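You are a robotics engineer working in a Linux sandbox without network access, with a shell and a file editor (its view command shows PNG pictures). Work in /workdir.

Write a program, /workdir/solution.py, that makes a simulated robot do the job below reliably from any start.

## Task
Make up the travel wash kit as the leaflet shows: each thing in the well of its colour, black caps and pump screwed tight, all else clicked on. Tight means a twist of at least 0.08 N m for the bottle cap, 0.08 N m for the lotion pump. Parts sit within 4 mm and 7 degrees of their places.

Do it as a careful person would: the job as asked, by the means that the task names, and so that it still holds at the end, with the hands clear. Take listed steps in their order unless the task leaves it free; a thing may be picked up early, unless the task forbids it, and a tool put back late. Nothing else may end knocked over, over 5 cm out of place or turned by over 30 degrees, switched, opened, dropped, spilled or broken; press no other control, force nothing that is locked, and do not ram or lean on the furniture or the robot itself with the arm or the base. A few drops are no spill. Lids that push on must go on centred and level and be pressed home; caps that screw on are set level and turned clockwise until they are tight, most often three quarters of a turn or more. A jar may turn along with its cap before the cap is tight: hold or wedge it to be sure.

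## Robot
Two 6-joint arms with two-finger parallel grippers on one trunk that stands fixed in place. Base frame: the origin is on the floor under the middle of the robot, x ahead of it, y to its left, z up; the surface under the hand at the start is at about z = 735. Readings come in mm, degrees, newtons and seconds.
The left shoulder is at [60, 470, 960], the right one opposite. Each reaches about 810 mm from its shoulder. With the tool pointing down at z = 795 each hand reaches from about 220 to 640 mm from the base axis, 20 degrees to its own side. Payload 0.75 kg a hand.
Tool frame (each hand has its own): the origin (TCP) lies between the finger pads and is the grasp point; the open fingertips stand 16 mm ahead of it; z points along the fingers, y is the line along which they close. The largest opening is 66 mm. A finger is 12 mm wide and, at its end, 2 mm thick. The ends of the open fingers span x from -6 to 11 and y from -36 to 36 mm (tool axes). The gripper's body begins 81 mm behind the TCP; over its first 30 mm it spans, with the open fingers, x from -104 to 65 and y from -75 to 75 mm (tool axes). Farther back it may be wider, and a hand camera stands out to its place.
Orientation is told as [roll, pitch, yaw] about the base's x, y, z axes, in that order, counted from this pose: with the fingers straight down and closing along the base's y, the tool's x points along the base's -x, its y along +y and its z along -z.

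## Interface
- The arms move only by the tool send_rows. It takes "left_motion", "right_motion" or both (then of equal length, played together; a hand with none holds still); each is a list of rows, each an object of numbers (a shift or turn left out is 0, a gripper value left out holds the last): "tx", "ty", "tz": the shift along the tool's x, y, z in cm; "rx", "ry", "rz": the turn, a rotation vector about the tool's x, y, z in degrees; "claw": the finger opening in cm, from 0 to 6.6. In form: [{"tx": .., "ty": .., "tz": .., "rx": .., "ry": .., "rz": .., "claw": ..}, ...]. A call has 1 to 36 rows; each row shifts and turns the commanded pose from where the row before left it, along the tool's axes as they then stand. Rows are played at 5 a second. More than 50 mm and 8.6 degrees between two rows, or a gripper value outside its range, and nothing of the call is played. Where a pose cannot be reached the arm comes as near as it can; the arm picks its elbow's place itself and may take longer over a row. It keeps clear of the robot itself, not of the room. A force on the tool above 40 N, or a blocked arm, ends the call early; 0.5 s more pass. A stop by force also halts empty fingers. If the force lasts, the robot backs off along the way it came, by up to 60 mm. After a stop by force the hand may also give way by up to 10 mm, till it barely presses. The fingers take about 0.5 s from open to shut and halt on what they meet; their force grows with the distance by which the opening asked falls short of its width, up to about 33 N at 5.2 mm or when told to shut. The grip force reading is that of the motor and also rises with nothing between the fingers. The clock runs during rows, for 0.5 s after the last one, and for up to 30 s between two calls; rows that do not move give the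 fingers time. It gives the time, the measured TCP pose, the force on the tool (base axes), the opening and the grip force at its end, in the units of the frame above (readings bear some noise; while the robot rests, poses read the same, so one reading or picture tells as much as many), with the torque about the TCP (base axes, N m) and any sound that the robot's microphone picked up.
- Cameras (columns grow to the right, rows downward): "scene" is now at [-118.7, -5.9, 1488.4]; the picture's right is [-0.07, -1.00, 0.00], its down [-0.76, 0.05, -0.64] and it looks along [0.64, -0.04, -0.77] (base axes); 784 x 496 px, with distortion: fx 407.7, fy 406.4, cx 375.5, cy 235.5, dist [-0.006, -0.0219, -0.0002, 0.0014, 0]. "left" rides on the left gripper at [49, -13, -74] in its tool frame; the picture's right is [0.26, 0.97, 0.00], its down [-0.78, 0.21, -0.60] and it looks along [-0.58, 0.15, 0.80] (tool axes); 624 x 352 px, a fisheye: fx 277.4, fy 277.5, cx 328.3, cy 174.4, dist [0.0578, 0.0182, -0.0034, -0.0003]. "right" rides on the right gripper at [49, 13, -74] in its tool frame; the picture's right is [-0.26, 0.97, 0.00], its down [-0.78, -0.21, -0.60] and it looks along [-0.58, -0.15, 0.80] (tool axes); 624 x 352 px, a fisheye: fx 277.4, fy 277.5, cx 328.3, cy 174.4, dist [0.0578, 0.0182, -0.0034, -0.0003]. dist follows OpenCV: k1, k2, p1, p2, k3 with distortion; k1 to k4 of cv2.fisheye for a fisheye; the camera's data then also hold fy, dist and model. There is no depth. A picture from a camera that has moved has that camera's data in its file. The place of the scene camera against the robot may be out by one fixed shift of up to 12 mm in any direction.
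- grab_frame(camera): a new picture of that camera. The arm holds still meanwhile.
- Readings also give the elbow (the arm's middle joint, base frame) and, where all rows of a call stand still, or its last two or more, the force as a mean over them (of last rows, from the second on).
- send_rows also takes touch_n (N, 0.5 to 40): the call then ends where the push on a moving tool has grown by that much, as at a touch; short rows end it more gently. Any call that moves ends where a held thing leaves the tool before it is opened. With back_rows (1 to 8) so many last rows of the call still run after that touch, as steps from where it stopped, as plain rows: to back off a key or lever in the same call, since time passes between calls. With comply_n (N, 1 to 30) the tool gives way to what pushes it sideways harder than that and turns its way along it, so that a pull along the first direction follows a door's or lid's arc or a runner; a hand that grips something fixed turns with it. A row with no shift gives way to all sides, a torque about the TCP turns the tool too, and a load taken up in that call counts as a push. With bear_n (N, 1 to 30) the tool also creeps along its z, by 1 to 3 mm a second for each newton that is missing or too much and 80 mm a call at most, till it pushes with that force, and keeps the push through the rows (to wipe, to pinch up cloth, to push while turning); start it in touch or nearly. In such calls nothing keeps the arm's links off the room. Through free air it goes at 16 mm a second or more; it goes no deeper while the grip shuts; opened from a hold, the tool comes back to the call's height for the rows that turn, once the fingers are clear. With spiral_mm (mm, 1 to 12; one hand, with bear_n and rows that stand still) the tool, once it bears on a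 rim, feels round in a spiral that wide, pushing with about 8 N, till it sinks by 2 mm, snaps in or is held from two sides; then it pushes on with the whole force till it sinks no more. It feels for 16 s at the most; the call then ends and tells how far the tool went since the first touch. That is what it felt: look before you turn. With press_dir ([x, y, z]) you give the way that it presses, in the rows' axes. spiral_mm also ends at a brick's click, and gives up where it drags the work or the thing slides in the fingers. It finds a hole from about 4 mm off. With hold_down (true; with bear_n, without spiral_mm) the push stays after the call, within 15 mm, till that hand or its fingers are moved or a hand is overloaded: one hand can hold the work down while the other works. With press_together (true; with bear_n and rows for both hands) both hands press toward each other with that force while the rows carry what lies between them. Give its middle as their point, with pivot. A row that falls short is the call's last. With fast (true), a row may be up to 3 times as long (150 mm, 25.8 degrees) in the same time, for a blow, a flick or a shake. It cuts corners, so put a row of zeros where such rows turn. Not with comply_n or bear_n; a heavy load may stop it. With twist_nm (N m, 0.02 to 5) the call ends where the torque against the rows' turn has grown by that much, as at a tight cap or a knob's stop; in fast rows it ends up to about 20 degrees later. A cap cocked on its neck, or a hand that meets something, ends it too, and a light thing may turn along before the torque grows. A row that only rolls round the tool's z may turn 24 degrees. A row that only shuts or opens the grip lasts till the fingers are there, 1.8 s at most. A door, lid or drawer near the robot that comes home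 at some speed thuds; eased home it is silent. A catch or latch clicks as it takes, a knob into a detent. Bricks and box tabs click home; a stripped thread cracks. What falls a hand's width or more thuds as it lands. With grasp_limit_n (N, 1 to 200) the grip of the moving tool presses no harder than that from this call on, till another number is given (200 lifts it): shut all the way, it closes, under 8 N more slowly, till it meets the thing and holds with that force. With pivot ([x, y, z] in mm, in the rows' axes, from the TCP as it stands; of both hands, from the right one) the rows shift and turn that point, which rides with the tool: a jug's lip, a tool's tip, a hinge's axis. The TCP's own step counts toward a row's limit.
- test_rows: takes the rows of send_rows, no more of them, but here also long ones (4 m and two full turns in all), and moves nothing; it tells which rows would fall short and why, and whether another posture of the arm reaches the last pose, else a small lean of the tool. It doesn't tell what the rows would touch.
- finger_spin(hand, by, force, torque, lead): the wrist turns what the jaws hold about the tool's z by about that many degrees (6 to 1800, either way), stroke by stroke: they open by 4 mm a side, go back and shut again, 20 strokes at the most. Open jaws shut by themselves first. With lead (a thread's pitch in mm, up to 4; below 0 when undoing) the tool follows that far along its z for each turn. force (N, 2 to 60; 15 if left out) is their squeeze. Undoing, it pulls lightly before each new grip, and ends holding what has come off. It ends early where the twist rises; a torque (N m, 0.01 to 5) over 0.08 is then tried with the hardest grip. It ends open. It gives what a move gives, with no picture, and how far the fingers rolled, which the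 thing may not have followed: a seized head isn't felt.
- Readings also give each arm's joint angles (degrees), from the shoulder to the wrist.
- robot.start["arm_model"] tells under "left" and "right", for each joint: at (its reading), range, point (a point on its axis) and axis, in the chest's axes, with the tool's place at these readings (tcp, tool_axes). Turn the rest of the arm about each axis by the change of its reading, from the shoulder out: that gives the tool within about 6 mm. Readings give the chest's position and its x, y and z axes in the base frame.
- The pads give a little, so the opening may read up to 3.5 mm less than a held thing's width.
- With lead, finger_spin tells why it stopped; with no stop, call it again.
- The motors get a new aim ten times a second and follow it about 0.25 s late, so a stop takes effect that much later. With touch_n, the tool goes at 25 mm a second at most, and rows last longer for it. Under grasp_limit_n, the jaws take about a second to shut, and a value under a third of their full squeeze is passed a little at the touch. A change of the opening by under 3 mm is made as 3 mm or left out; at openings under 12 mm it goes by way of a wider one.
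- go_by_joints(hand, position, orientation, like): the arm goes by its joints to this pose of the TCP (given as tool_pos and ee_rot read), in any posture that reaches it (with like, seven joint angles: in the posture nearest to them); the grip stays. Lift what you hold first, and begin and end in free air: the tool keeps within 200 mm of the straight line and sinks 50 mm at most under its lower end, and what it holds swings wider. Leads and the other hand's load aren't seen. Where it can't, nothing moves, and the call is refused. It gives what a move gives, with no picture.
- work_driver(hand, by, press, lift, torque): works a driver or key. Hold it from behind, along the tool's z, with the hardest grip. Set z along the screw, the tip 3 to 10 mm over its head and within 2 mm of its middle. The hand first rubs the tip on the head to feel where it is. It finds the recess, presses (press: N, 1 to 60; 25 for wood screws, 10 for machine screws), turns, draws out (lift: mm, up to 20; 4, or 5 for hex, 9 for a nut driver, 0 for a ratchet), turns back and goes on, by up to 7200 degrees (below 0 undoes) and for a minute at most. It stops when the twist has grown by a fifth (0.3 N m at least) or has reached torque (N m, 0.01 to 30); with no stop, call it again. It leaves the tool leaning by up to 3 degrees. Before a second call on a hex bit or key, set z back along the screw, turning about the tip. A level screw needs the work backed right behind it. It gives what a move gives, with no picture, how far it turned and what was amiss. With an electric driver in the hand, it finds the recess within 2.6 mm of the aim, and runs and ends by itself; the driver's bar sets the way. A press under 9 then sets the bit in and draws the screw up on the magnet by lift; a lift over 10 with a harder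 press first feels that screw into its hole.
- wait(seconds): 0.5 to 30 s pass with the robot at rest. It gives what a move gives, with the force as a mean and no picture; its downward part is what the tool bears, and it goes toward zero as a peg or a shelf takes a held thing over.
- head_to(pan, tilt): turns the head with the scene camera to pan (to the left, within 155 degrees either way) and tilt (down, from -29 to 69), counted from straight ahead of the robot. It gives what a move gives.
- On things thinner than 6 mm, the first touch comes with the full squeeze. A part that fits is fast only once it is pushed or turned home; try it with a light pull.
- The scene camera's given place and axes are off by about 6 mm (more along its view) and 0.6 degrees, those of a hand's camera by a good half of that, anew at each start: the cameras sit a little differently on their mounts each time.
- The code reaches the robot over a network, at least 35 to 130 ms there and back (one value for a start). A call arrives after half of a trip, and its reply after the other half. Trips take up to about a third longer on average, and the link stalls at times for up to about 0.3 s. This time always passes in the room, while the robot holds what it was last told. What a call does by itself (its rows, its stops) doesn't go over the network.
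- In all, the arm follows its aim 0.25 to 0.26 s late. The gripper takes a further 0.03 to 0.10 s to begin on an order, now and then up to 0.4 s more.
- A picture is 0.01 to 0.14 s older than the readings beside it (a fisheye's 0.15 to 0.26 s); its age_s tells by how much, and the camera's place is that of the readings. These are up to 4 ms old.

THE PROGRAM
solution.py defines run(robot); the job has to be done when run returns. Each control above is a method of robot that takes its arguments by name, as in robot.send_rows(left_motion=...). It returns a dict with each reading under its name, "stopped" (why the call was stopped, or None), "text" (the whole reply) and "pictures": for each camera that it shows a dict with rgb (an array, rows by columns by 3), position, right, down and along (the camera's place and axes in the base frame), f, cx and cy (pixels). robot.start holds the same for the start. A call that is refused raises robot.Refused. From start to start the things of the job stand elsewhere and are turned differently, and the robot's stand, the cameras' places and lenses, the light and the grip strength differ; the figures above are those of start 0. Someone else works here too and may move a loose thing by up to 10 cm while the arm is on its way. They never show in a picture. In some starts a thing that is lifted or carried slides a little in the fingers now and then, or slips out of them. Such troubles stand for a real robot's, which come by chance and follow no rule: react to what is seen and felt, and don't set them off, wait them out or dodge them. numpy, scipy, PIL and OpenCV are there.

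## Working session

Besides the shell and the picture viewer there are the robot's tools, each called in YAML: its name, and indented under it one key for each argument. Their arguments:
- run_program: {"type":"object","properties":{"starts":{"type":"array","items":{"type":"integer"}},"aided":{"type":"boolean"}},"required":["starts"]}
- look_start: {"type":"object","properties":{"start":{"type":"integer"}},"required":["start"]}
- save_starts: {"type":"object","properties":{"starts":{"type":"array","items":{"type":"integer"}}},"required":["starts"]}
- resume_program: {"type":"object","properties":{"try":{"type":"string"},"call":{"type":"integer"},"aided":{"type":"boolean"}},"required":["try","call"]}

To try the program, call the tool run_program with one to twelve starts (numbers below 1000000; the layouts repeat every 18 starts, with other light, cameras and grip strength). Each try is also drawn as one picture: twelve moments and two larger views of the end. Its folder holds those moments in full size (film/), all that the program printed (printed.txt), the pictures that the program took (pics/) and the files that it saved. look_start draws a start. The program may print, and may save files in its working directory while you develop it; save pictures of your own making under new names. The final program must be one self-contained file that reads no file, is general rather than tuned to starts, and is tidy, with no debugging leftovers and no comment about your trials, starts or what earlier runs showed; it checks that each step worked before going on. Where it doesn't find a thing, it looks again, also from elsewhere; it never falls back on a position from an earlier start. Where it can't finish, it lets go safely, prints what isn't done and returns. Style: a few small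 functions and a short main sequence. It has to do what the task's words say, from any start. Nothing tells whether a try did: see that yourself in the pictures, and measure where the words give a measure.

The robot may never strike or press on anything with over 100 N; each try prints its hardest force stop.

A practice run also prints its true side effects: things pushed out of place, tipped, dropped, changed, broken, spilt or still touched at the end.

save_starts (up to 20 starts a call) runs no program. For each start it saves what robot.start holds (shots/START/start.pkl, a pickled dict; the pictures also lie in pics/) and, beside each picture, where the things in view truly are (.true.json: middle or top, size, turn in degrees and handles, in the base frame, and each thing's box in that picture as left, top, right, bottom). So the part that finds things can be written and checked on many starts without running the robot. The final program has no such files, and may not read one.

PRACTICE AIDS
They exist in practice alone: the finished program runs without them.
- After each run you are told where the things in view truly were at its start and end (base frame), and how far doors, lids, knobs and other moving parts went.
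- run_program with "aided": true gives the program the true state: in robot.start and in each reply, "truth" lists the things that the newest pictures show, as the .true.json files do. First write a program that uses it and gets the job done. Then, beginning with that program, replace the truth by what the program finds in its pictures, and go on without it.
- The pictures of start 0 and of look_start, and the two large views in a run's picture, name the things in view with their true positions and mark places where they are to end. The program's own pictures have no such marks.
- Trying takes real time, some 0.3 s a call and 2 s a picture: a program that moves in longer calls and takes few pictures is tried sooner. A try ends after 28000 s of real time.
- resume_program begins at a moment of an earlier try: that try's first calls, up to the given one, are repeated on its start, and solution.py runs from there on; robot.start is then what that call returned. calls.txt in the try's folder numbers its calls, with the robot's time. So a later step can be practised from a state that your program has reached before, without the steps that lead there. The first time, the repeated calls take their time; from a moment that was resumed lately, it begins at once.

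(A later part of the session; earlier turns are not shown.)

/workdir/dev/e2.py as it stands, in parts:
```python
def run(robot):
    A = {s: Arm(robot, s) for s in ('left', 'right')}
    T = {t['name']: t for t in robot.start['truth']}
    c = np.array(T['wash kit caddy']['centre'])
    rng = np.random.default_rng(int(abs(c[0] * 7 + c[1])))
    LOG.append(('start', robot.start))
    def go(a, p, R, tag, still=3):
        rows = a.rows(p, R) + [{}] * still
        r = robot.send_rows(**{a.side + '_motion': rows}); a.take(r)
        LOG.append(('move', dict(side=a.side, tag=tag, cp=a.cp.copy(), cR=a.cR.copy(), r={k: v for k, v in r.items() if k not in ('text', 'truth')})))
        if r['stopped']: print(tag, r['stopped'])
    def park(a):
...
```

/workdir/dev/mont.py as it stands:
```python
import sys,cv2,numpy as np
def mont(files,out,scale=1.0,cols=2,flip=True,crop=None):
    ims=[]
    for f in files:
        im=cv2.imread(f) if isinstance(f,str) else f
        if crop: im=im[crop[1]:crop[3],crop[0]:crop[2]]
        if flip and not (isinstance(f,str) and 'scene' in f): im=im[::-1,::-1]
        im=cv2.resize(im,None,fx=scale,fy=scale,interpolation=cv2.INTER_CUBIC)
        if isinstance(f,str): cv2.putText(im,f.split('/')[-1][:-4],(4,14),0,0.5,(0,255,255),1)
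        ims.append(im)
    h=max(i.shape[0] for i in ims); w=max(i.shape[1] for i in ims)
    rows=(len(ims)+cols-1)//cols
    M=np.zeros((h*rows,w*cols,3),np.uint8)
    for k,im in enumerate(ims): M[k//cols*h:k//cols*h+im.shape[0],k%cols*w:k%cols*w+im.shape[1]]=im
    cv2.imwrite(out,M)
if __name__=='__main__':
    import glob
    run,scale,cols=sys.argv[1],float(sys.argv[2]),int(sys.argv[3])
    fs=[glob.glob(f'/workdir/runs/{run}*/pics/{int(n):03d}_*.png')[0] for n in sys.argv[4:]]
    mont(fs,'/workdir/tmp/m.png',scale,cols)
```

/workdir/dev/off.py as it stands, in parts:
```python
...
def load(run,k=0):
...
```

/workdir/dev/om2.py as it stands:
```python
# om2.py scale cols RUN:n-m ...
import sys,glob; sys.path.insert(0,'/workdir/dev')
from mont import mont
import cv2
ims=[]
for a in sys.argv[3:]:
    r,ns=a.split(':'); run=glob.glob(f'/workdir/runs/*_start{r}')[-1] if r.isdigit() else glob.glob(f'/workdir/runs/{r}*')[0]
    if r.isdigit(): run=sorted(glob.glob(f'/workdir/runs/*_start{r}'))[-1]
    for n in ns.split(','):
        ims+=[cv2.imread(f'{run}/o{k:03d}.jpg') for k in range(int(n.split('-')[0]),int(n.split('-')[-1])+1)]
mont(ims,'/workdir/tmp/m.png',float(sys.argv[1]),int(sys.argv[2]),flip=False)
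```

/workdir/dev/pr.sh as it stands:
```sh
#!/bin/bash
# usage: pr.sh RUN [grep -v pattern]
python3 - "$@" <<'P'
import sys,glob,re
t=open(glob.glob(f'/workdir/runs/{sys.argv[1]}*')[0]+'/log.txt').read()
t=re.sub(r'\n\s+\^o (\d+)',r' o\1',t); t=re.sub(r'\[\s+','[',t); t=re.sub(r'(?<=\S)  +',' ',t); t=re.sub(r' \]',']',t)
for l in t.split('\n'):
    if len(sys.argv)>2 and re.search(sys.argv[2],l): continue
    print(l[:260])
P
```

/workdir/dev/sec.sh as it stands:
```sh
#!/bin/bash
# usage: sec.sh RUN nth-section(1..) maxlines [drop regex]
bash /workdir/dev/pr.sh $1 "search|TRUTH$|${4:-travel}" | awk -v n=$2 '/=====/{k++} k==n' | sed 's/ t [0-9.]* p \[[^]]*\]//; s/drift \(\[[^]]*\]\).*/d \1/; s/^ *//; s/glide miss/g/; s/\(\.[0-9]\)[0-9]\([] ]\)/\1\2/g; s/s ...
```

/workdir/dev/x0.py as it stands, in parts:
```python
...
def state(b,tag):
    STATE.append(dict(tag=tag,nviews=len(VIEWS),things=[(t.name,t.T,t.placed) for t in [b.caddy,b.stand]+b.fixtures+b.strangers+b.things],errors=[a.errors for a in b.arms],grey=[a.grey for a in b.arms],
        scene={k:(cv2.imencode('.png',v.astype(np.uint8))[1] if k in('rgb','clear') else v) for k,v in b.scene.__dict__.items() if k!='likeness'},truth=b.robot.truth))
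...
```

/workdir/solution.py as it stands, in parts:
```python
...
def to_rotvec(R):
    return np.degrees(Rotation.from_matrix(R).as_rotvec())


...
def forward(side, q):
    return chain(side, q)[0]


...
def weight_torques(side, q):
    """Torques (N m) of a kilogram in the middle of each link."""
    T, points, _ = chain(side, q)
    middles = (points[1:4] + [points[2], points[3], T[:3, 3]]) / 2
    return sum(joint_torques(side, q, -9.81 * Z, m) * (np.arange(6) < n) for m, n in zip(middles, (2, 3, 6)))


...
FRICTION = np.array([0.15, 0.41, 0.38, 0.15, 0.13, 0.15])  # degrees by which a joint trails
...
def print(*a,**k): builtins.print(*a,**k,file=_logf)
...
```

View /workdir/tmp/m.png

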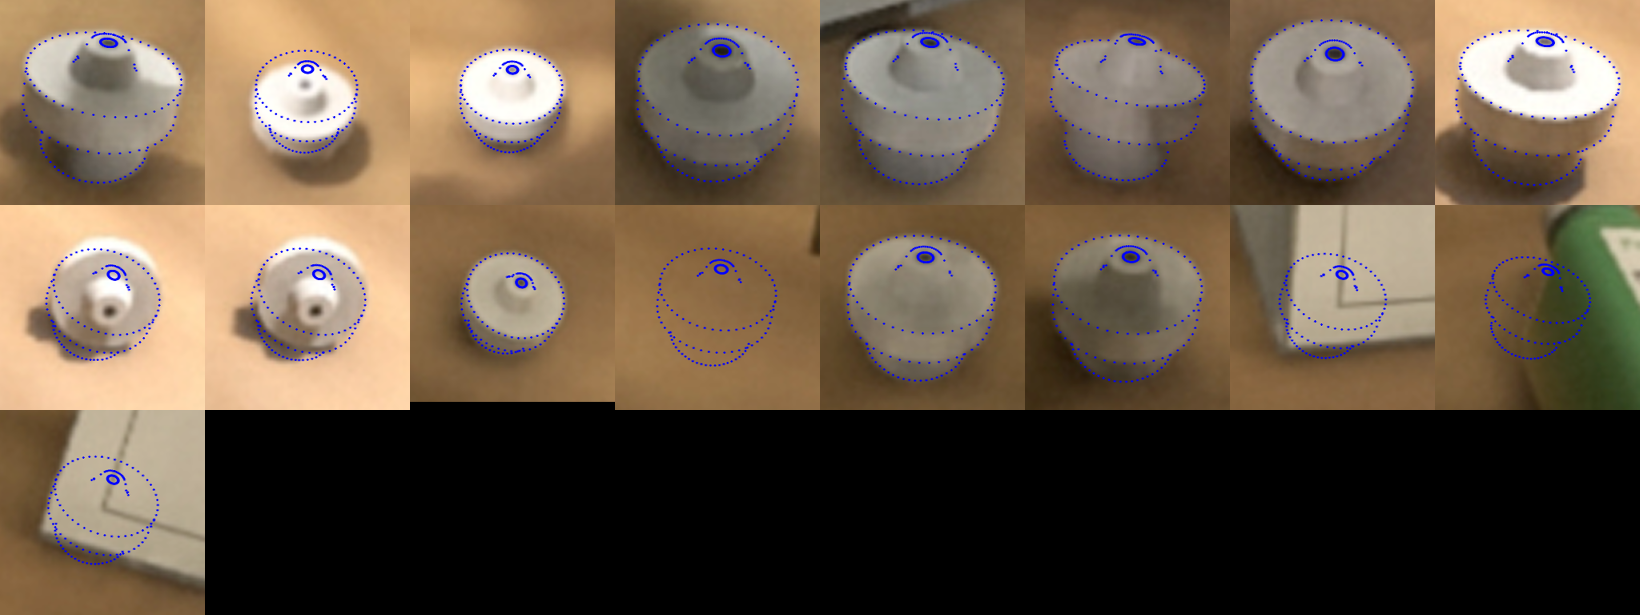

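```bash
cd /workdir && python3 - <<'E'
import pickle,numpy as np,sys
sys.path.insert(0,'dev')
from lib import *
def lag(side,q,way):
    w=weight_torques(side,q); return [0,0.13,0.055,0,0,0]*w+[0,0,0,0,0.28,0]-way*(FRICTION+[0,0.06*w[1],0,0,0,0])
for run in sorted(glob.glob('runs/025*')):
  S=pickle.load(open(f'{run}/sent.pkl','rb'))
  for i,s in enumerate(S[:-6]):
    if abs(s[2]-s[3]).max()<1e-3 and s[5][2]==-8 and S[i+2][6]>s[6]+8:
        t=S[i+4]; true_aim=forward(s[0],t[2]-lag(s[0],t[2],t[4])); bel=forward(s[0],t[3])
        c=forward(s[0],s[2]-lag(s[0],s[2],0*t[4])); p=S[i-2]
        print(run[-2:],s[0][0],(true_aim-bel)[:3,3],to_rotvec(true_aim[:3,:3]@bel[:3,:3].T),'centre',(c-forward(s[0],s[2]))[:3,3],to_rotvec(c[:3,:3]@forward(s[0],s[2])[:3,:3].T))
E
grep -h "TEXT" runs/0[01]*/printed.txt | sed 's/ *TEXT [0-9]* //; s/[0-9][0-9.]*/N/g' | sort | uniq -c | sort -rn | head -20 | cut -c1-250; grep -l "spiral" dev/*.py runs/*/solution.py 2>/dev/null | head
```

```text
47 r [ 2.6   2.64 13.05] [ 0.95 -1.41  0.21] centre [ 4.5   3.03 15.86] [ 1.07 -1.58 -0.02]
47 l [ 1.06 -2.24 16.3 ] [-1.06 -0.96 -0.16] centre [ 3.42 -3.53 19.61] [-1.42 -1.4  -0.02]
47 l [ 0.04 -1.13 -0.49] [-0.75 -1.47 -0.21] centre [ 2.5 -4.1 19.8] [-1.65 -1.14 -0.19]
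49 r [ 3.44  1.92 12.86] [ 1.03 -1.23  0.22] centre [ 4.33  2.46 14.72] [ 0.93 -1.63 -0.01]
49 r [1.3  2.   9.73] [ 0.46 -0.73  0.48] centre [ 4.46  2.44 14.76] [ 0.91 -1.64 -0.02]
49 r [ 2.71  2.15 13.12] [ 0.87 -1.53  0.27] centre [ 4.39  2.67 15.08] [ 0.98 -1.62  0.01]
49 r [ 3.48  3.27 15.74] [ 0.93 -1.35  0.3 ] centre [ 3.94  2.74 17.67] [ 1.15 -1.54 -0.08]
49 r [ 4.21  0.93 16.05] [ 1.24 -1.35 -0.08] centre [ 4.01  2.74 17.67] [ 1.14 -1.55 -0.08]
52 r [ 2.53  1.09 10.99] [ 0.91 -1.34  0.18] centre [ 4.31  3.11 17.1 ] [ 1.16 -1.55 -0.06]
52 r [ 4.14  1.59 13.1 ] [ 1.49 -1.13 -0.2 ] centre [ 3.95  2.7  19.26] [ 1.21 -1.59 -0.13]
52 r [ 3.81  2.29 13.22] [ 1.39 -1.44 -0.14] centre [ 4.06  2.8  19.45] [ 1.21 -1.6  -0.13]
52 r [ 4.04  2.32 13.41] [ 1.29 -1.2   0.34] centre [ 4.08  2.79 19.49] [ 1.21 -1.6  -0.13]
     42 right joints allow a turn about the tool's z of: [N, -N]
     37 left joints allow a turn about the tool's z of: [N, -N]
      8       #o Nright joints allow a turn about the tool's z of: [N, -N]
      7       #o Nleft joints allow a turn about the tool's z of: [N, -N]
      4 heard: snap
      1 the right tool went since the first touch: [N, -N, -N]
      1 the right tool went since the first touch: [-N, -N, -N]
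      1 stopped in row N (right hand): the torque grew by the amount asked; the commanded pose is now the measured one
      1 stopped in row N (right hand): the held thing left the tool; the commanded pose is now the measured one
      1 stopped in row N (right hand): it sank and bears again, or is held from two sides; the commanded pose is now the measured one
      1 stopped in row N (left hand): the torque grew by the amount asked; the commanded pose is now the measured one
      1 stopped in row N (left hand): the held thing left the tool; the commanded pose is now the measured one
runs/011_start0/solution.py
```

```bash
cd /workdir && grep -n -B3 -A8 "first touch" runs/011_start0/printed.txt | cut -c1-220 | head -40; grep -n "spiral" runs/011_start0/solution.py | cut -c1-200
```

```text
65-CHECKPOINT 215 hover t 238.5 311.4
66-entry 6.599961257620066
67-hover t 311.4 p [499.16 -72.65 847.73] err [ 1.72  0.07 10.07] [ 0.35 -0.35  0.1 ] e [-0.06  0.02 -0.05  0.25  0.11 -0.46] F [2.2 2.1 6.3] M [-0.24  0.16  0.06] w 17.6 32.6 
68:      TEXT 216 the right tool went since the first touch: [-2.8, -4.9, -7.5]
69:spiral 8 t 328.8 p [497.27 -77.42 840.43] err [-0.17 -4.7   2.77] [ 1.29 -1.25  0.12] e [-0.38 -0.45  2.98  1.38 -3.7  -1.83] F [-0.07  0.79 11.21] M [0.06 0.09 0.04] w 17.8 32.9  the right tool went since the first t
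70-time: 328.8
71-left_tool_pos: [250.9, 431.0, 1021.9]
72-left_ee_rot: [0.4, 1.9, -9.2]
73-left_contact_force: [5.6, -2.0, 0.9]
74-left_mean force: [5.78, -2.17, 0.93]
75-left_moment: [0.04, -0.23, 0.04]
76-left_grip_width: 66.0
77-left_grip_force: 0.1
--
87-right_joint angles: [41.1, 36.6, 0.0, 85.0, 5.0, 28.3, -7.0]
88-right_elbow: [231.0, -320.9, 1165.9]
89-right joints allow a turn about the tool's z of: [180.0, -170.0]
90:the right tool went since the first touch: [-2.8, -4.9, -7.5]
91-chest position: [-0.2, 0.2, 959.9]
92-chest axes: [[1.0, 0.0, 0.0002], [0.0, 1.0, -0.0001], [-0.0002, 0.0001, 1.0]]
93-head pan, tilt: [-3.8, 50.0]
94:      TEXT 217 the right tool went since the first touch: [2.7, -1.2, -2.0]
95-      TEXT 217 heard: snap
96-      TEXT 217 stopped in row 3 (right hand): it sank and bears again, or is held from two sides; the commanded pose is now the measured one
97:spiral 20 t 340.2 p [499.76 -78.2  838.03] err [ 2.32 -5.48  0.37] [ 2.28 -2.09  0.19] e [0. 0. 0. 0. 0. 0.] F [-1.58  2.62 11.67] M [ 0.16 -0.26 -0.03] w 17.7 33.0 stopped in row 3 (right hand): it sank and bears aga
98-time: 340.2
99-left_tool_pos: [250.9, 431.0, 1021.9]
100-left_ee_rot: [0.4, 1.9, -9.2]
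101-left_contact_force: [0.2, -0.4, 0.9]
102-left_mean force: [5.79, -2.13, 0.87]
103-left_moment: [-0.04, 0.03, -0.01]
104-left_grip_width: 66.0
105-left_grip_force: 0.0
--
115-right_joint angles: [40.8, 36.6, 0.0, 85.9, 6.3, 26.2, -8.6]
116-right_elbow: [232.0, -322.0, 1165.0]
117-right joints allow a turn about the tool's z of: [180.0, -160.0]
118:the right tool went since the first touch: [2.7, -1.2, -2.0]
119-chest position: [-0.1, 0.1, 959.9]
120-chest axes: [[1.0, 0.0, 0.0002], [0.0, 1.0, 0.0], [-0.0002, 0.0, 1.0]]
1104:            a.send([{}]*3,bear_n=n,spiral_mm=3,press_dir=(a.tool[:3,:3].T@-Z).tolist()); show(a,f'spiral {n}',home); print(a.reply['text'])
```

```bash
cd /workdir && for s in 48 50; do bash dev/sec.sh 025_start$s 5 60 'travel|\^o' | sed -n '3p;12,34p'; done;  bash dev/sec.sh 025_start47 4 60 'travel|\^o' | sed -n '3p;12,32p'; python3 dev/om2.py 0.8 4 025_start48:51,54-56 025_start50:49,52-54
```

```text
plan bottle nozzle 5.6 left 36 w 19 34 -54 -44 [540.7 -23.4 809.0] True
gripped err [0.6 0.2 0.1] [0.0 -0.0 0.2] F [-11.1 4.0 5.0] M [-0.0 -0.1 0.1] w 17.8 32.8 
see bottle nozzle [0.3 -0.3 0.7] [0.4 0.3 0.] 0.6 68 o51
see bottle nozzle [0.0 -0.1 -0.1] [-0.2 0.0 -0.] 0.8 82 o52
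caddy [0.2 -0.4 0.0] [0.0 -0.0 -0.0] 1.0 15
see conditioner bottle [-0.7 -0.6 -0.1] [0.1 0.0 0.9] 0.9 105 o53
g [-0.7 -0.6 -1.4] d [-0.5 -0.4 -0.9]
see bottle nozzle [-0.0 -0.2 -0.0] [-0.2 -0.0 -0.] 0.7 75 o54
caddy [-0.2 -0.4 0.0] [0.0 -0.0 0.1] 1.0 40
see conditioner bottle [-0.4 -0.3 -0.3] [0.0 0.1 0.2] 0.9 218 o55
g [0.3 -0.4 0.7] d [-0.2 -0.7 -0.4]
g [0.3 -0.0 0.5] d [-0. -0.7 -0.1]
g [-0.2 -0.0 0.1] d [-0.2 -0.7 -0.0]
down 4 err [0.7 -0.5 8.3] [-0.5 -0.3 0.1] F [0.5 -0.8 6.2] M [0.1 0.2 -0.0] w 17.8 32.5 
down 2 err [1.3 -1.1 7.6] [-0.7 -0.5 0.1] F [5.6 -4.1 8.3] M [0.1 0.2 0.0] w 17.8 32.9 
press 5 err [0.3 0.4 5.4] [-0.1 -0.2 0.0] F [-2.7 2.9 14.3] M [0.0 -0.0 -0.0] w 17.8 33.1 
press 8 err [0.4 0.1 4.1] [-0.2 -0.3 -0.0] F [-6.6 8.2 20.3] M [-0.1 -0.1 -0.0] w 17.8 32.8 
press 11 err [-0.5 0.9 0.3] [0.0 -0.2 0.0] F [-1.4 2.7 25.6] M [-0.3 -0.4 0.0] w 17.8 33.1 
TEXT 348 
press 14 err [1.0 -0.6 0.1] [-0.2 -0.4 -0.0] F [-16.3 17.0 33.5] M [0.2 0.3 0.] w 17.8 33.1 
eased err [1.1 -0.7 0.2] [-0.2 -0.5 0.1] F [14.3 -14. 0.] M [-0.2 -0.1 -0.0] w 17.8 32.6 
#o 56 blocked
see bottle nozzle [-0.4 1.5 1.6] [3.0 2.8 0.] 0.7 74 o57
caddy [-0.5 -0.6 0.0] [-0.0 0. -0.1] 1.0 14
plan bottle nozzle 5.8 left 36 w 19 34 -153 -53 [483.3 -50.4 809.9] True
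gripped err [0.3 -0.7 -0.1] [-0.0 -0.2 -0.0] F [2.3 0.4 4.3] M [-0.0 0.2 -0.1] w 17.9 31.4 
see bottle nozzle [-0.6 -0.2 -0.2] [-0.1 0.5 -0.] 0.8 89 o49
see bottle nozzle [0.0 0.0 -0.9] [0.6 0.4 0.] 0.6 72 o50
caddy [-0.7 -1.1 -0.] [0.0 -0.0 0.0] 1.0 36
see conditioner bottle [-0.1 -0.0 -0.1] [-0.0 -0.0 0.0] 0.9 114 o51
g [-0.8 1.2 -2.0] d [-0.6 0.8 -1.4]
see bottle nozzle [0.0 0.3 -0.8] [1.1 0.8 0.] 0.6 66 o52
caddy [-0.0 -0.7 -0.1] [0.0 -0.0 0.0] 1.0 70
see conditioner bottle [0.1 -0.3 -0.1] [-0.2 0.0 0.1] 0.9 212 o53
g [-1.9 0.8 -2.5] d [-1.9 1.5 -3.2]
g [-1.0 0.5 -3.2] d [-2.6 1.8 -5.5]
g [-0.5 0.5 -0.2] d [-3.1 2.2 -5.7]
down 4 err [1.5 -1.4 7.9] [0.2 0.1 -0.1] F [-8.7 11.2 5.3] M [0.2 0.2 -0.0] w 17.9 31.4 
down 2 err [1.8 -1.8 7.7] [0.0 0.0 -0.1] F [-10.2 12.4 5.8] M [0.2 0.2 -0.0] w 17.9 31.1 
press 5 err [1.3 -0.9 6.9] [0.4 0.4 -0.1] F [-0.9 1.3 4.0] M [-0.2 -0.1 0.0] w 17.9 30.8 
press 8 err [0.6 -0.1 5.3] [0.5 0.1 -0.0] F [4.7 -4.6 10.2] M [-0.2 -0.1 -0.0] w 17.9 31.0 
press 11 err [-0.0 -0.0 -1.4] [0.5 0.1 -0.] F [0.1 1.5 21.9] M [0.0 0. -0.0] w 17.9 31.2 
press 14 err [0.8 -1.2 -2.4] [-0.1 0.0 0.1] F [-2.7 3.2 32.9] M [-0.3 -0.3 -0.0] w 17.9 30.6 
TEXT 337 
press 17 err [1.2 -1.2 -2.5] [-0.3 -0.0 0.2] F [-4.3 5.6 3.3] M [0.0 -0.0 -0.0] w 17.9 31.3 
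eased err [0.4 -0.4 -2.1] [0.1 0.2 0.1] F [-2.6 3.2 -2.4] M [-0.3 -0.1 0.0] w 17.9 30.4 
#o 54 blocked
see bottle nozzle [-1.0 0.9 -1.4] [3.2 2.4 -0.] 0.6 69 o55
plan bottle nozzle 5.1 left 36 w 19 34 -90 -46 [552.7 7.1 809.5] True
gripped err [-0.1 -0.6 0.1] [0.0 0. 0.2] F [-5.1 8.2 4.4] M [0.0 0.2 -0.0] w 17.8 24.3 
see bottle nozzle [0.0 -0.0 -0.0] [0.1 -0.0 0.] 0.7 76 o79
see bottle nozzle [-0.0 0.1 -0.1] [0.6 0.6 -0.] 0.7 76 o80
caddy [1.6 0.8 -0.1] [0.0 -0.0 0.2] 1.0 83
see shampoo bottle [-0.7 -0.2 -0.2] [0.3 -0.1 -0.1] 0.8 113 o81
g [-0.0 0.8 -1.2] d [-0.0 0.5 -0.8]
see bottle nozzle [-0.0 0.1 -0.1] [0.5 0.5 -0.] 0.6 71 o82
caddy [-0.4 -0.5 -0.3] [0.0 -0.0 -0.] 0.9 119
see shampoo bottle [-0.5 0.1 -0.4] [0.3 -0.0 0.2] 0.9 233 o83
g [-0.6 -0.2 0.3] d [-0.5 0.4 -0.6]
g [-0.5 -0.0 -0.1] d [-0.8 0.4 -0.7]
g [-0.0 -0.2 0.2] d [-0.9 0.2 -0.5]
down 4 err [1.5 -1.0 8.0] [-0.6 -0.4 0.2] F [4.2 -2.8 7.4] M [0.2 0.2 0.0] w 17.8 23.5 
down 2 err [1.9 -1.3 8.0] [-0.7 -0.6 0.3] F [-0.8 1.9 8.9] M [0.2 0.2 -0.0] w 17.8 24.1 
press 5 err [0.8 -0.3 5.9] [-0.2 -0.0 0.0] F [-1.0 2.4 14.5] M [-0.2 -0.3 -0.0] w 17.8 23.5 
TEXT 437 heard: snap
press 8 err [0.7 0.0 0.9] [0.0 0.0 0.0] F [-6.4 8.0 17.4] M [-0.3 -0.3 -0.0] w 17.8 24.6 
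eased err [0.8 -0.3 0.4] [-0.0 -0.2 0.2] F [9.4 -8.8 8.5] M [0.2 0.3 -0.0] w 17.8 24.0 
caddy [-0.3 -0.0 0.4] [-0.1 0.0 -0.1] 0.9 181
see shampoo bottle [0.3 -0.9 -0.0] [0.2 -0.1 0.2] 0.7 55 o84
see bottle nozzle [-0.0 0.0 1.1] [0.3 -1.1 -0.] 0.6 62 o85
```

View /workdir/tmp/m.png

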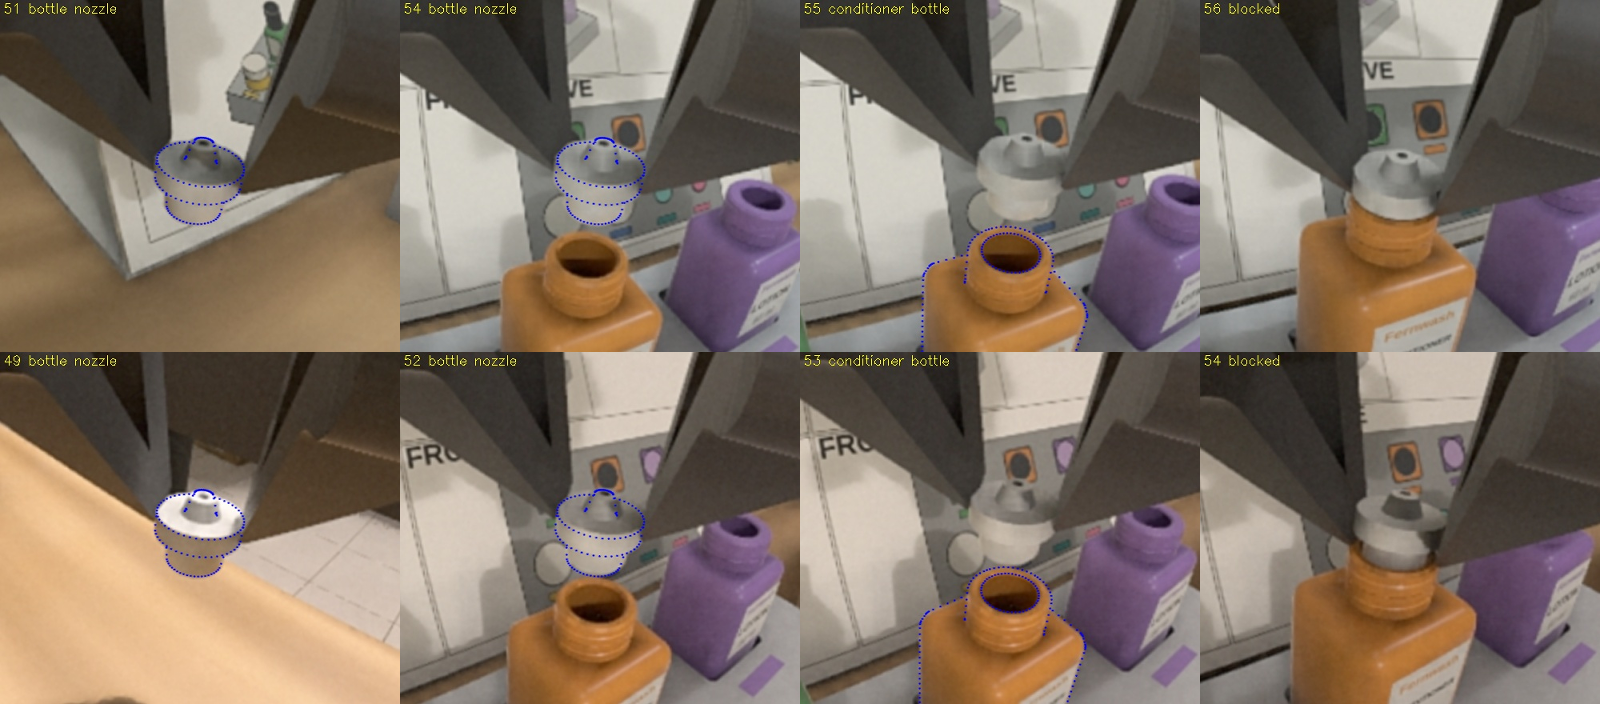

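```bash
cd /workdir && f(){ bash dev/sec.sh 025_start$1 $2 400 'travel|\^o|glide|see |TEXT|^ *left ' | sed 's/wash kit cad/C/; s/ stroke/s/; s/TRUTH//; s/lotion bottl\|conditioner \|shampoo bott/B/; s/bottle cap\|lotion pump/P/' | awk '/^stroke/{printf "%s", $0; next}{print}' | sed 's/err \(\[[^]]*\]\) \[[^]]*\]/\1/; s/\.0,/,/g; s/\.0\]/]/g'| cut -c1-190; }; f 52 8 | tail -34; echo; f 50 6 | grep -E '^stroke|INSP|pump:' | tail -16
```

```text
down 1 [1.5 1.1 6.8] F [4.7 3.7 7.2] M [-0.3 0.2 0] w 26.9 28.2 
strokes right 36 (np.int64(90), 90)gripped [0.7 1.3 0.3] F [-8.1 -6.7 2] M [-0.1 0.2 0.1] w 26.5 28.0 
stroke 90 [1.4 -1.2 -1.1] F [-10.2 -15.3 18.] M [0.3 0.0 0.1] w 26.4 27.9  C [497, -3, 751] y-89.0 t0; B[530, -2, 780] y89.0 t1; P [530, -2, 827] y163.0 t1; bottle cap [5
stroke 90 [1.2 -1.2 -1.7] F [-10.4 -14.4 18.1] M [0.3 -0.0 0.1] w 26.4 27.9  C [497, -3, 751] y-89.0 t0; B[530, -3, 780] y88.0 t1; P [530, -2, 826] y74.0 t1; bottle cap [53
stroke 13 [-0.7 -0.0 2] F [-14.2 -11.9 0.7] M [0.0 -0.2 -0.1] w 26.7 28.3  C [499, -1, 751] y-89.0 t0; B[534, 0, 790] y91.0 t1; P [533, 0, 836] y61.0 t1; bottle cap [534.
P: the fingers did not close on it
strokes right 36 (np.int64(90), 90)gripped [-0.6 0.3 -0.3] F [-9.3 -7.4 1.7] M [-0.1 0.1 0.1] w 27.0 27.8 
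stroke 90 [1.0 -0.1 -1.3] F [-10.7 -16.2 18.2] M [0.3 -0.0 0.1] w 26.9 27.8  C [500, -1, 751] y-88.0 t0; B[534, 1, 780] y91.0 t1; P [534, 2, 825] y-27.0 t1; bottle cap [535
stroke 90 [1.8 -0.7 -0.7] F [-10. -14.8 18.3] M [0.2 -0.0 0.1] w 26.9 28.0  C [500, -1, 751] y-88.0 t0; B[535, 1, 780] y92.0 t1; P [535, 2, 824] y-116.0 t1; bottle cap [53
stroke 90 [2.3 -1.3 -1.3] F [-13.9 -18.7 18.2] M [0.1 0.0 0.1] w 26.9 28.2  C [500, -1, 751] y-88.0 t0; B[535, 1, 780] y92.0 t1; P [535, 2, 824] y155.0 t1; bottle cap [535
stroke 90 [2.1 -1.1 -1.5] F [-11.4 -16.7 18.7] M [0.1 -0.1 0.2] w 26.7 27.5  C [500, -1, 751] y-88.0 t0; B[534, 1, 780] y90.0 t1; P [534, 1, 823] y67.0 t1; bottle cap [535.
stroke 90 [2.3 -1.3 -2.2] F [-11. -16.5 16.6] M [0.3 -0.0 0.1] w 26.5 28.3  C [500, -1, 751] y-88.0 t0; B[535, 1, 780] y91.0 t1; P [535, 2, 822] y-20.0 t1; bottle cap [535
stroke 90 [2.1 -1.5 -1.2] F [-11.1 -16.4 18.6] M [0.2 0.0 0.2] w 26.5 28.0  C [500, -1, 751] y-88.0 t0; B[534, 1, 780] y91.0 t1; P [534, 2, 821] y-109.0 t1; bottle cap [53
stroke 90 [1.7 -1.4 -2] F [-10.4 -16.6 18.] M [0.3 0.0 0.1] w 26.3 27.8  C [500, -1, 751] y-88.0 t0; B[534, 1, 780] y91.0 t1; P [534, 2, 821] y162.0 t1; bottle cap [535
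stroke 39 [0.7 -0.2 -1.4] F [10.6 9.3 11.2] M [-0.0 0.2 0] w 26.5 27.6  C [500, -1, 751] y-88.0 t0; B[534, 1, 781] y92.0 t1; P [534, 2, 822] y123.0 t1; bottle cap [535
stroke 30 [0.8 -0.1 -0.7] F [14.8 12. 10.3] M [-0.1 0.0 0] w 26.9 28.0  C [500, -1, 751] y-88.0 t0; B[534, 0, 781] y89.0 t0; P [534, -1, 821] y93.0 t1; bottle cap [535
stroke 30 [-0.2 -1.6 -6.6] F [17. 11.9 6.2] M [-0.1 0.1 0.2] w 26.5 27.4  C [499, -2, 751] y-89.0 t0; B[533, -1, 780] y88.0 t1; P [532, -1, 820] y71.0 t1; bottle cap [53
stroke 30 [0.3 -0.8 -1.4] F [13.2 9.5 11.3] M [-0.0 0.2 0.2] w 26.7 27.8  C [499, -2, 751] y-89.0 t0; B[533, -1, 780] y88.0 t0; P [533, -1, 820] y70.0 t0; bottle cap [53
stroke 30 [-0.5 -1.6 -4.2] F [15.5 11.3 9.3] M [-0.0 0.1 0.2] w 26.4 28.0  C [499, -2, 751] y-89.0 t0; B[533, -1, 780] y88.0 t1; P [532, -1, 820] y70.0 t1; bottle cap [53
stroke 30 [0.1 -0.4 -4.4] F [13.9 10.1 9.6] M [0.0 0.0 0] w 26.5 28.0  C [499, -2, 751] y-89.0 t0; B[533, -1, 780] y88.0 t1; P [532, -1, 820] y70.0 t1; bottle cap [53
stroke 30 [0.7 -0.5 -4.5] F [9.4 6.7 9.7] M [0.0 0.0 0.1] w 26.4 27.9  C [499, -2, 751] y-89.0 t0; B[532, -2, 780] y88.0 t1; P [532, -2, 820] y70.0 t1; bottle cap [53
stroke 11 [-0.8 0.8 1.5] F [-15.7 -11.8 -0.3] M [0.0 -0.1 -0] w 26.7 28.6  C [500, -1, 751] y-89.0 t0; B[534, 0, 790] y89.0 t1; P [533, 1, 830] y71.0 t1; bottle cap [536.
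P: the fingers did not close on it
strokes right 36 (np.int64(90), 90)gripped [0.3 0.5 0.5] F [-8.3 -6.6 2] M [-0.1 0.1 0.1] w 26.7 28.3 
stroke 30 [0.0 -1.4 -3.1] F [14.3 11.8 10.7] M [-0.1 0.1 0.3] w 26.5 27.5  C [500, -1, 751] y-89.0 t0; B[534, 0, 780] y88.0 t1; P [533, -1, 820] y70.0 t1; bottle cap [536
stroke 30 [0.0 -1.1 -3.2] F [15.7 11. 9.9] M [-0.1 0.0 0.1] w 26.4 27.7  C [500, -1, 751] y-89.0 t0; B[534, 0, 780] y88.0 t1; P [533, -1, 820] y70.0 t1; bottle cap [536
stroke 30 [0.1 -1.1 -4.3] F [12.3 10.1 9.2] M [0.0 0.0 0] w 26.5 28.4  C [500, -1, 751] y-89.0 t0; B[533, -1, 780] y88.0 t1; P [533, -1, 820] y70.0 t1; bottle cap [53
stroke 30 [0.4 -0.3 -4.4] F [14.6 11.5 10.2] M [0. 0.1 0.1] w 26.5 27.8  C [500, -1, 751] y-89.0 t0; B[534, -1, 780] y87.0 t0; P [533, -1, 820] y70.0 t0; bottle cap [53
stroke 30 [0. -1.5 -4.5] F [16.6 12.1 9.1] M [-0.0 0.1 0.2] w 26.5 27.8  C [500, -1, 751] y-89.0 t0; B[533, -1, 780] y87.0 t1; P [533, -1, 820] y70.0 t1; bottle cap [53
stroke 30 [-0.5 -1.6 -2.8] F [8.7 5.9 10.3] M [0.0 0.1 0.2] w 26.4 27.7  C [500, -1, 751] y-89.0 t0; B[533, -1, 780] y87.0 t1; P [533, -1, 820] y70.0 t1; bottle cap [53
stroke 30 [0.2 -1.3 -3.8] F [15.5 11.5 9.7] M [-0.0 0.1 0.1] w 26.5 27.0  C [499, -1, 751] y-90.0 t0; B[533, -1, 780] y87.0 t1; P [533, -2, 820] y70.0 t0; bottle cap [53
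stroke 30 [0.0 -1.0 -3.7] F [10.7 8. 9.] M [0.1 -0.0 0] w 26.5 27.9  C [499, -1, 751] y-90.0 t0; B[533, -1, 780] y87.0 t1; P [533, -2, 820] y70.0 t1; bottle cap [53
stroke 10 [-0.7 0.0 1.3] F [-16.7 -12.1 0.1] M [0.0 -0.1 -0] w 26.5 28.1  C [499, -2, 751] y-90.0 t0; B[533, -2, 785] y88.0 t0; P [533, -2, 825] y70.0 t1; bottle cap [53
P: the fingers did not close on it

stroke 96 [-0.1 1.3 -4.5] F [-10.4 -7.5 15.6] M [0.2 -0.2 0] w 29.2 30.8  C [437, -56, 751] y-90.0 t0; B [472, -121, 780] y-92.0 t1; P [472, -121, 807] y-167.0 t1;
stroke 96 [-0.6 2.1 -3.8] F [-9.1 -6.8 17.] M [0.2 -0.2 0] w 29.2 31.1  C [437, -56, 751] y-90.0 t0; B [472, -121, 780] y-92.0 t1; P [472, -121, 807] y102.0 t0;
stroke 96 [0.3 0.4 -4.9] F [-8.6 -7.7 14.2] M [0.3 -0.3 0] w 29.2 31.1  C [437, -56, 751] y-90.0 t0; B [472, -121, 780] y-93.0 t1; P [472, -121, 806] y14.0 t1;
stroke 96 [-0.2 1.4 -4] F [-5.8 -5.2 17.8] M [0.2 -0.2 0] w 29.2 29.2  C [437, -56, 751] y-90.0 t0; B [472, -121, 780] y-93.0 t1; P [472, -121, 805] y-75.0 t1;
stroke 94 [1.1 0.9 -1.8] F [-10.4 -8.4 17.5] M [0.2 -0.3 0] w 29.2 31.4  C [437, -56, 751] y-90.0 t0; B [472, -121, 780] y-92.0 t1; P [472, -121, 804] y-164.0 t1;
stroke 30 [-0.6 -0.0 -2.1] F [9.5 7.8 12.7] M [0.0 -0.0 0] w 29.2 30.9  C [437, -56, 751] y-90.0 t0; B [471, -122, 780] y-91.0 t0; P [471, -122, 804] y167.0 t0;
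stroke 30 [-0.5 -0.1 -3.4] F [12.1 9.1 9.9] M [0.0 0.1 0] w 29.2 30.5  C [437, -56, 751] y-90.0 t0; B [470, -122, 780] y-90.0 t1; P [470, -122, 804] y139.0 t1;
stroke 30 [-1.2 -0.4 -3.4] F [6.7 6.3 8.5] M [0.1 -0.0 0] w 28.9 31.2  C [437, -56, 751] y-90.0 t0; B [471, -122, 780] y-91.0 t0; P [471, -122, 804] y110.0 t0;
stroke 30 [0.5 1.2 1.6] F [6.8 5.4 11.4] M [0.1 -0.1 0.1] w 29.6 30.4  C [437, -56, 751] y-90.0 t0; B [471, -122, 780] y-93.0 t0; P [471, -122, 804] y81.0 t0;
stroke 29 [-3.8 -0.0 -4.2] F [5.1 3.8 7.7] M [-0.1 0.2 0.1] w 29.2 30.7  C [434, -56, 751] y-91.0 t0; B [467, -122, 780] y-94.0 t0; P [467, -122, 803] y79.0 t0;
stroke 29 [-2.6 0.8 -3.9] F [1.7 2. 4.8] M [0.1 -0.1 0.2] w 29.2 31.4  C [434, -56, 751] y-91.0 t0; B [466, -123, 780] y-94.0 t0; P [466, -123, 804] y78.0 t0;
stroke 28 [0.1 0.5 -3.6] F [5.6 4.9 8.6] M [0.1 -0.3 0.4] w 28.9 29.2  C [435, -58, 751] y-93.0 t0; B [464, -127, 780] y-96.0 t2; P [463, -127, 804] y77.0 t2;
stroke 29 [-0.4 -0.0 -5.5] F [15.9 12. 8.4] M [-0.1 0.2 0.3] w 28.5 30.8  C [434, -60, 751] y-95.0 t0; B [462, -129, 781] y-99.0 t0; P [461, -129, 804] y74.0 t0;
INSPECT P False [-4.7 -2.0 0] 1.0
INSPECT P False [-4.7 -2.1 0.1] 1.4
INSPECT P False [-4.7 -2.1 0.1] 1.4
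```

```bash
cd /workdir && ls runs/025_start52 | grep -v '^o[0-9]'; tail -5 runs/025_start52/printed.txt | cut -c1-600; python3 - <<'E'
import pickle
P=pickle.load(open('/workdir/runs/025_start52/state.pkl','rb'))
for t in P['states'][-1]['truth']:
    if 'cap' in t['name'] or 'pump' in t['name']: print(t)
E
```

```text
calls.txt
film
film.png
log.pkl
log.txt
pics
printed.txt
sent.pkl
solution.py
state.pkl
views.pkl
{'name': 'bottle cap', 'centre': [535.0, -2.0, 820.0], 'size': [28.0, 28.0, 25.0], 'yaw': 73.0, 'tilt': 0, 'foot_top_z': [807.0, 832.0]}
{'name': 'bottle cap', 'centre': [538.0, 68.0, 753.0], 'size': [28.0, 28.0, 25.0], 'yaw': 2.0, 'tilt': 0, 'foot_top_z': [741.0, 766.0]}
{'name': 'lotion pump', 'centre': [534.0, -67.0, 803.0], 'size': [31.0, 31.0, 80.0], 'yaw': 36.0, 'tilt': 0, 'foot_top_z': [763.0, 843.0]}
{'name': 'pump cover', 'centre': [534.0, -67.0, 836.0], 'size': [31.0, 31.0, 24.0], 'yaw': 67.0, 'tilt': 0, 'foot_top_z': [824.0, 848.0]}
```

```bash
cd /workdir && bash dev/sec.sh 025_start50 15 60 'travel|\^o|glide' | grep -E "=====|plan|down|press|eased|see toothbrush head" | head -24; bash dev/sec.sh 025_start51 2 70 'travel|\^o|glide' | grep -v "see cond" | head -32; grep -h "TRUTH wash" runs/025_start51/log.txt | head -3; python3 - <<'E'
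import pickle
P=pickle.load(open('/workdir/runs/025_start51/state.pkl','rb'))
for s in P['states'][:6]: print(s['tag'],[(t['centre'],t['yaw']) for t in s['truth'] if 'caddy' in t['name']])
E
```

```text
===== toothbrush head t 2056.0 call 1181 real 3336
plan toothbrush head 4.8 right 6 w 13 28 -71 -95 [405.5 -88.0 812.1] True
see toothbrush head [-1.0 -0.2 1.0] [-0.4 -0.2 3.1] 0.8 184 o195
see toothbrush head [-0.6 -0.3 0.4] [0.3 0.0 -3.2] 0.6 157 o196
see toothbrush head [-1.7 -0.7 0.7] [0.2 0.7 -0.2] 0.8 58 o197
see toothbrush head [-0.1 -0.1 -0.1] [0.9 -0.5 -0.0] 0.8 41 o198
see toothbrush head [0.0 -0.0 -0.2] [0.2 -0.3 -0.] 0.7 39 o199
see toothbrush head [-0.0 0.1 -0.4] [-0.1 0.2 0.] 0.7 41 o201
down 8 err [0.0 0.1 10.9] [0.2 -0.3 0.4] F [1.4 1.3 7.] M [-0.2 0.2 -0.0] w 11.3 31.1 
down 4 err [0.1 0.4 7.6] [0.2 -0.3 0.3] F [-4.8 -3.4 9.7] M [-0.2 0.2 0.0] w 11.3 31.5 
down -1 err [1.2 1.7 6.2] [0.6 -0.6 0.2] F [-1.2 0.3 11.4] M [-0.2 0.2 0.] w 11.3 30.9 
press 5 err [1.5 -0.0 5.1] [0.2 -0.4 0.1] F [2.6 3.1 15.4] M [-0.0 -0.0 0.0] w 11.3 31.4 
press 8 err [1.0 -0.4 2.9] [0.3 -0.4 0.3] F [3.0 4.9 21.7] M [-0.2 0.1 0.0] w 11.3 31.2 
press 11 err [-1.6 -1.0 -2.6] [-0.1 -0.0 0.0] F [1.0 1.8 24.8] M [0.1 0. 0.0] w 11.7 31.6 
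press 14 err [-0.2 -0.1 -2.8] [0.1 -0.4 0.2] F [-5.0 -5.0 35.8] M [-0.2 0.3 -0.0] w 11.7 30.7 
press 17 err [0.2 0.0 -2.9] [0.2 -0.4 0.4] F [-0.1 0.3 3.5] M [0.2 -0.1 -0.0] w 11.7 30.9 
eased err [0.2 0.0 -2.9] [0.2 -0.4 0.1] F [-0.7 0.4 3.] M [0.2 -0.1 0.0] w 11.7 31.1 
see toothbrush head [0. -0.4 -0.1] [-0.1 0.1 -0.] 0.5 29 o204
down 8 err [0.4 -0.7 7.8] [0.1 -0.1 0.2] F [1.7 1.4 3.8] M [-0.2 0.1 0.0] w 11.3 31.2 
down 4 err [0.2 -0.5 2.7] [0.2 -0.1 0.2] F [0.5 -0.2 3.8] M [-0.2 0.1 0.0] w 11.3 31.1 
down -1 err [0.0 -0.7 -1.2] [0.2 -0.1 0.2] F [0.7 -0.6 5.3] M [-0.2 0.1 -0.0] w 11.3 30.9 
press 5 err [0.2 0.5 -1.5] [0.2 -0.3 0.3] F [-0.4 0.3 18.3] M [-0.2 0.1 -0.0] w 11.3 31.2 
press 8 err [0.2 0.4 -1.8] [0.3 -0.4 0.3] F [4.5 5.2 27.5] M [-0.2 0.1 0.] w 11.3 30.7 
press 11 err [-0.1 0.2 -1.8] [0.2 -0.6 0.3] F [5.2 5.6 34.5] M [-0.1 0.0 0.0] w 11.3 31.2 
===== conditioner bottle t 338.6 call 185 real 435
caddy [-0.0 -0. -0.] [0. -0. -0.0] 0.8 419
plan conditioner bottle 5.4 right 48 w 34 49 31 90 [597.9 -90.0 741.0] True
gripped err [-0.6 0.6 -0.6] [-0.1 0.2 0.0] F [-4.7 -10.2 3.9] M [-0.0 -0.1 -0.0] w 33.3 33.2 
caddy [0.0 1.3 0.2] [0.0 0.0 0.1] 0.8 104
caddy [-0.2 -0.2 -0.1] [-0.0 -0.0 -0.1] 0.8 132
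down 22 err [1.5 0.6 25.2] [0.0 -0.7 -0.1] F [-1. -1.3 3.3] M [0. 0.1 0.1] w 33.3 33.3 
down 16 err [2.3 0.2 24.0] [0.1 -0.7 -0.4] F [-5.3 -4. 6.3] M [-0.3 0.1 0.0] w 33.3 33.5 
#o 14 blocked
caddy [-0.0 0.2 0.2] [0.0 0. 0.0] 0.8 141
down 22 err [0.8 0.5 24.1] [-0.1 -0.6 -0.1] F [-5.4 -2.5 3.6] M [-0.1 0.1 0.2] w 33.3 33.3 
down 16 err [1.1 1.0 22.9] [0.1 -0.8 -0.1] F [2.8 -0.9 4.7] M [-0.1 0.2 0.2] w 33.3 32.6 
#o 16 blocked
caddy [0.3 0.3 0.1] [-0.0 -0. 0.0] 0.8 133
down 22 err [0.1 0.4 22.9] [0.0 -0.4 -0.0] F [-1. -0.8 3.6] M [-0.0 0.1 0.1] w 33.3 33.6 
down 16 err [0.6 0.5 22.4] [0.2 -0.4 -0.1] F [5. 0.4 7.7] M [-0.2 0.2 0.2] w 33.3 33.0 
#o 18 blocked
caddy [-0.2 -0.4 -0.1] [-0.0 -0.0 -0.0] 0.8 136
down 22 err [1.0 1.0 25.4] [0.1 -0.7 -0.1] F [1.7 0.2 3.4] M [-0.1 0.2 0.2] w 33.3 33.0 
down 16 err [0.1 0.4 16.7] [-0.0 -0.3 -0.0] F [-10. -4.2 3.3] M [-0.1 0.1 0.1] w 33.3 32.9 
down 11 err [-0.1 0.3 10.6] [-0.0 -0.3 0.0] F [-9.3 -5. 3.3] M [-0.0 0.1 0.1] w 33.3 33.0 
down 5 err [-0.0 0.4 5.8] [-0.0 -0.4 0.0] F [-4.7 -1.2 2.7] M [-0.1 0.1 0.2] w 33.3 32.6 
conditioner bottle: out of reach
down 9 err [-1.1 1.3 8.7] [-0.2 0.0 0.4] F [-5.2 -12.8 4.6] M [-0.2 0.0 -0.1] w 33.3 33.4 
down 4 err [-0.3 0.7 3.0] [-0.1 0.1 0.4] F [-5.7 -11.9 3.7] M [-0.1 0.0 -0.2] w 33.3 33.4 
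down -1 err [0.1 1.5 0.7] [0.1 -0.0 0.4] F [-3.3 -4.9 4.4] M [-0.1 0.0 -0.2] w 33.3 32.9 
down -5 err [0.5 2.0 0.3] [0.3 -0.2 0.4] F [-5.7 -11.9 8.1] M [-0.2 0.1 -0.1] w 33.3 32.7 
caddy [-2.9 -1.9 -0.3] [-0. -0.0 -5.9] 0.3 180
plan conditioner bottle 5.6 right 48 w 34 49 32 90 [597.7 -88.8 741.2] True
gripped err [-0.4 0.8 -0.7] [0.1 0.3 0.1] F [-4.7 -10.3 4.3] M [0.0 -0.0 0.0] w 33.3 33.5 
caddy [5.2 2.9 -0.0] [0.0 0.0 1.0] 0.2 30
caddy [3.6 -1.1 -0.2] [-0.0 -0.0 -0.2] 0.3 45
set up [([560.0, -86.0, 751.0], -90.0)]
shampoo bottle [([560.0, -86.0, 751.0], -90.0)]
conditioner bottle [([560.0, -86.0, 751.0], -90.0)]
lotion bottle [([550.0, -104.0, 751.0], -89.0)]
day cream pot [([550.0, -104.0, 751.0], -89.0)]
night cream pot [([550.0, -104.0, 751.0], -89.0)]
```

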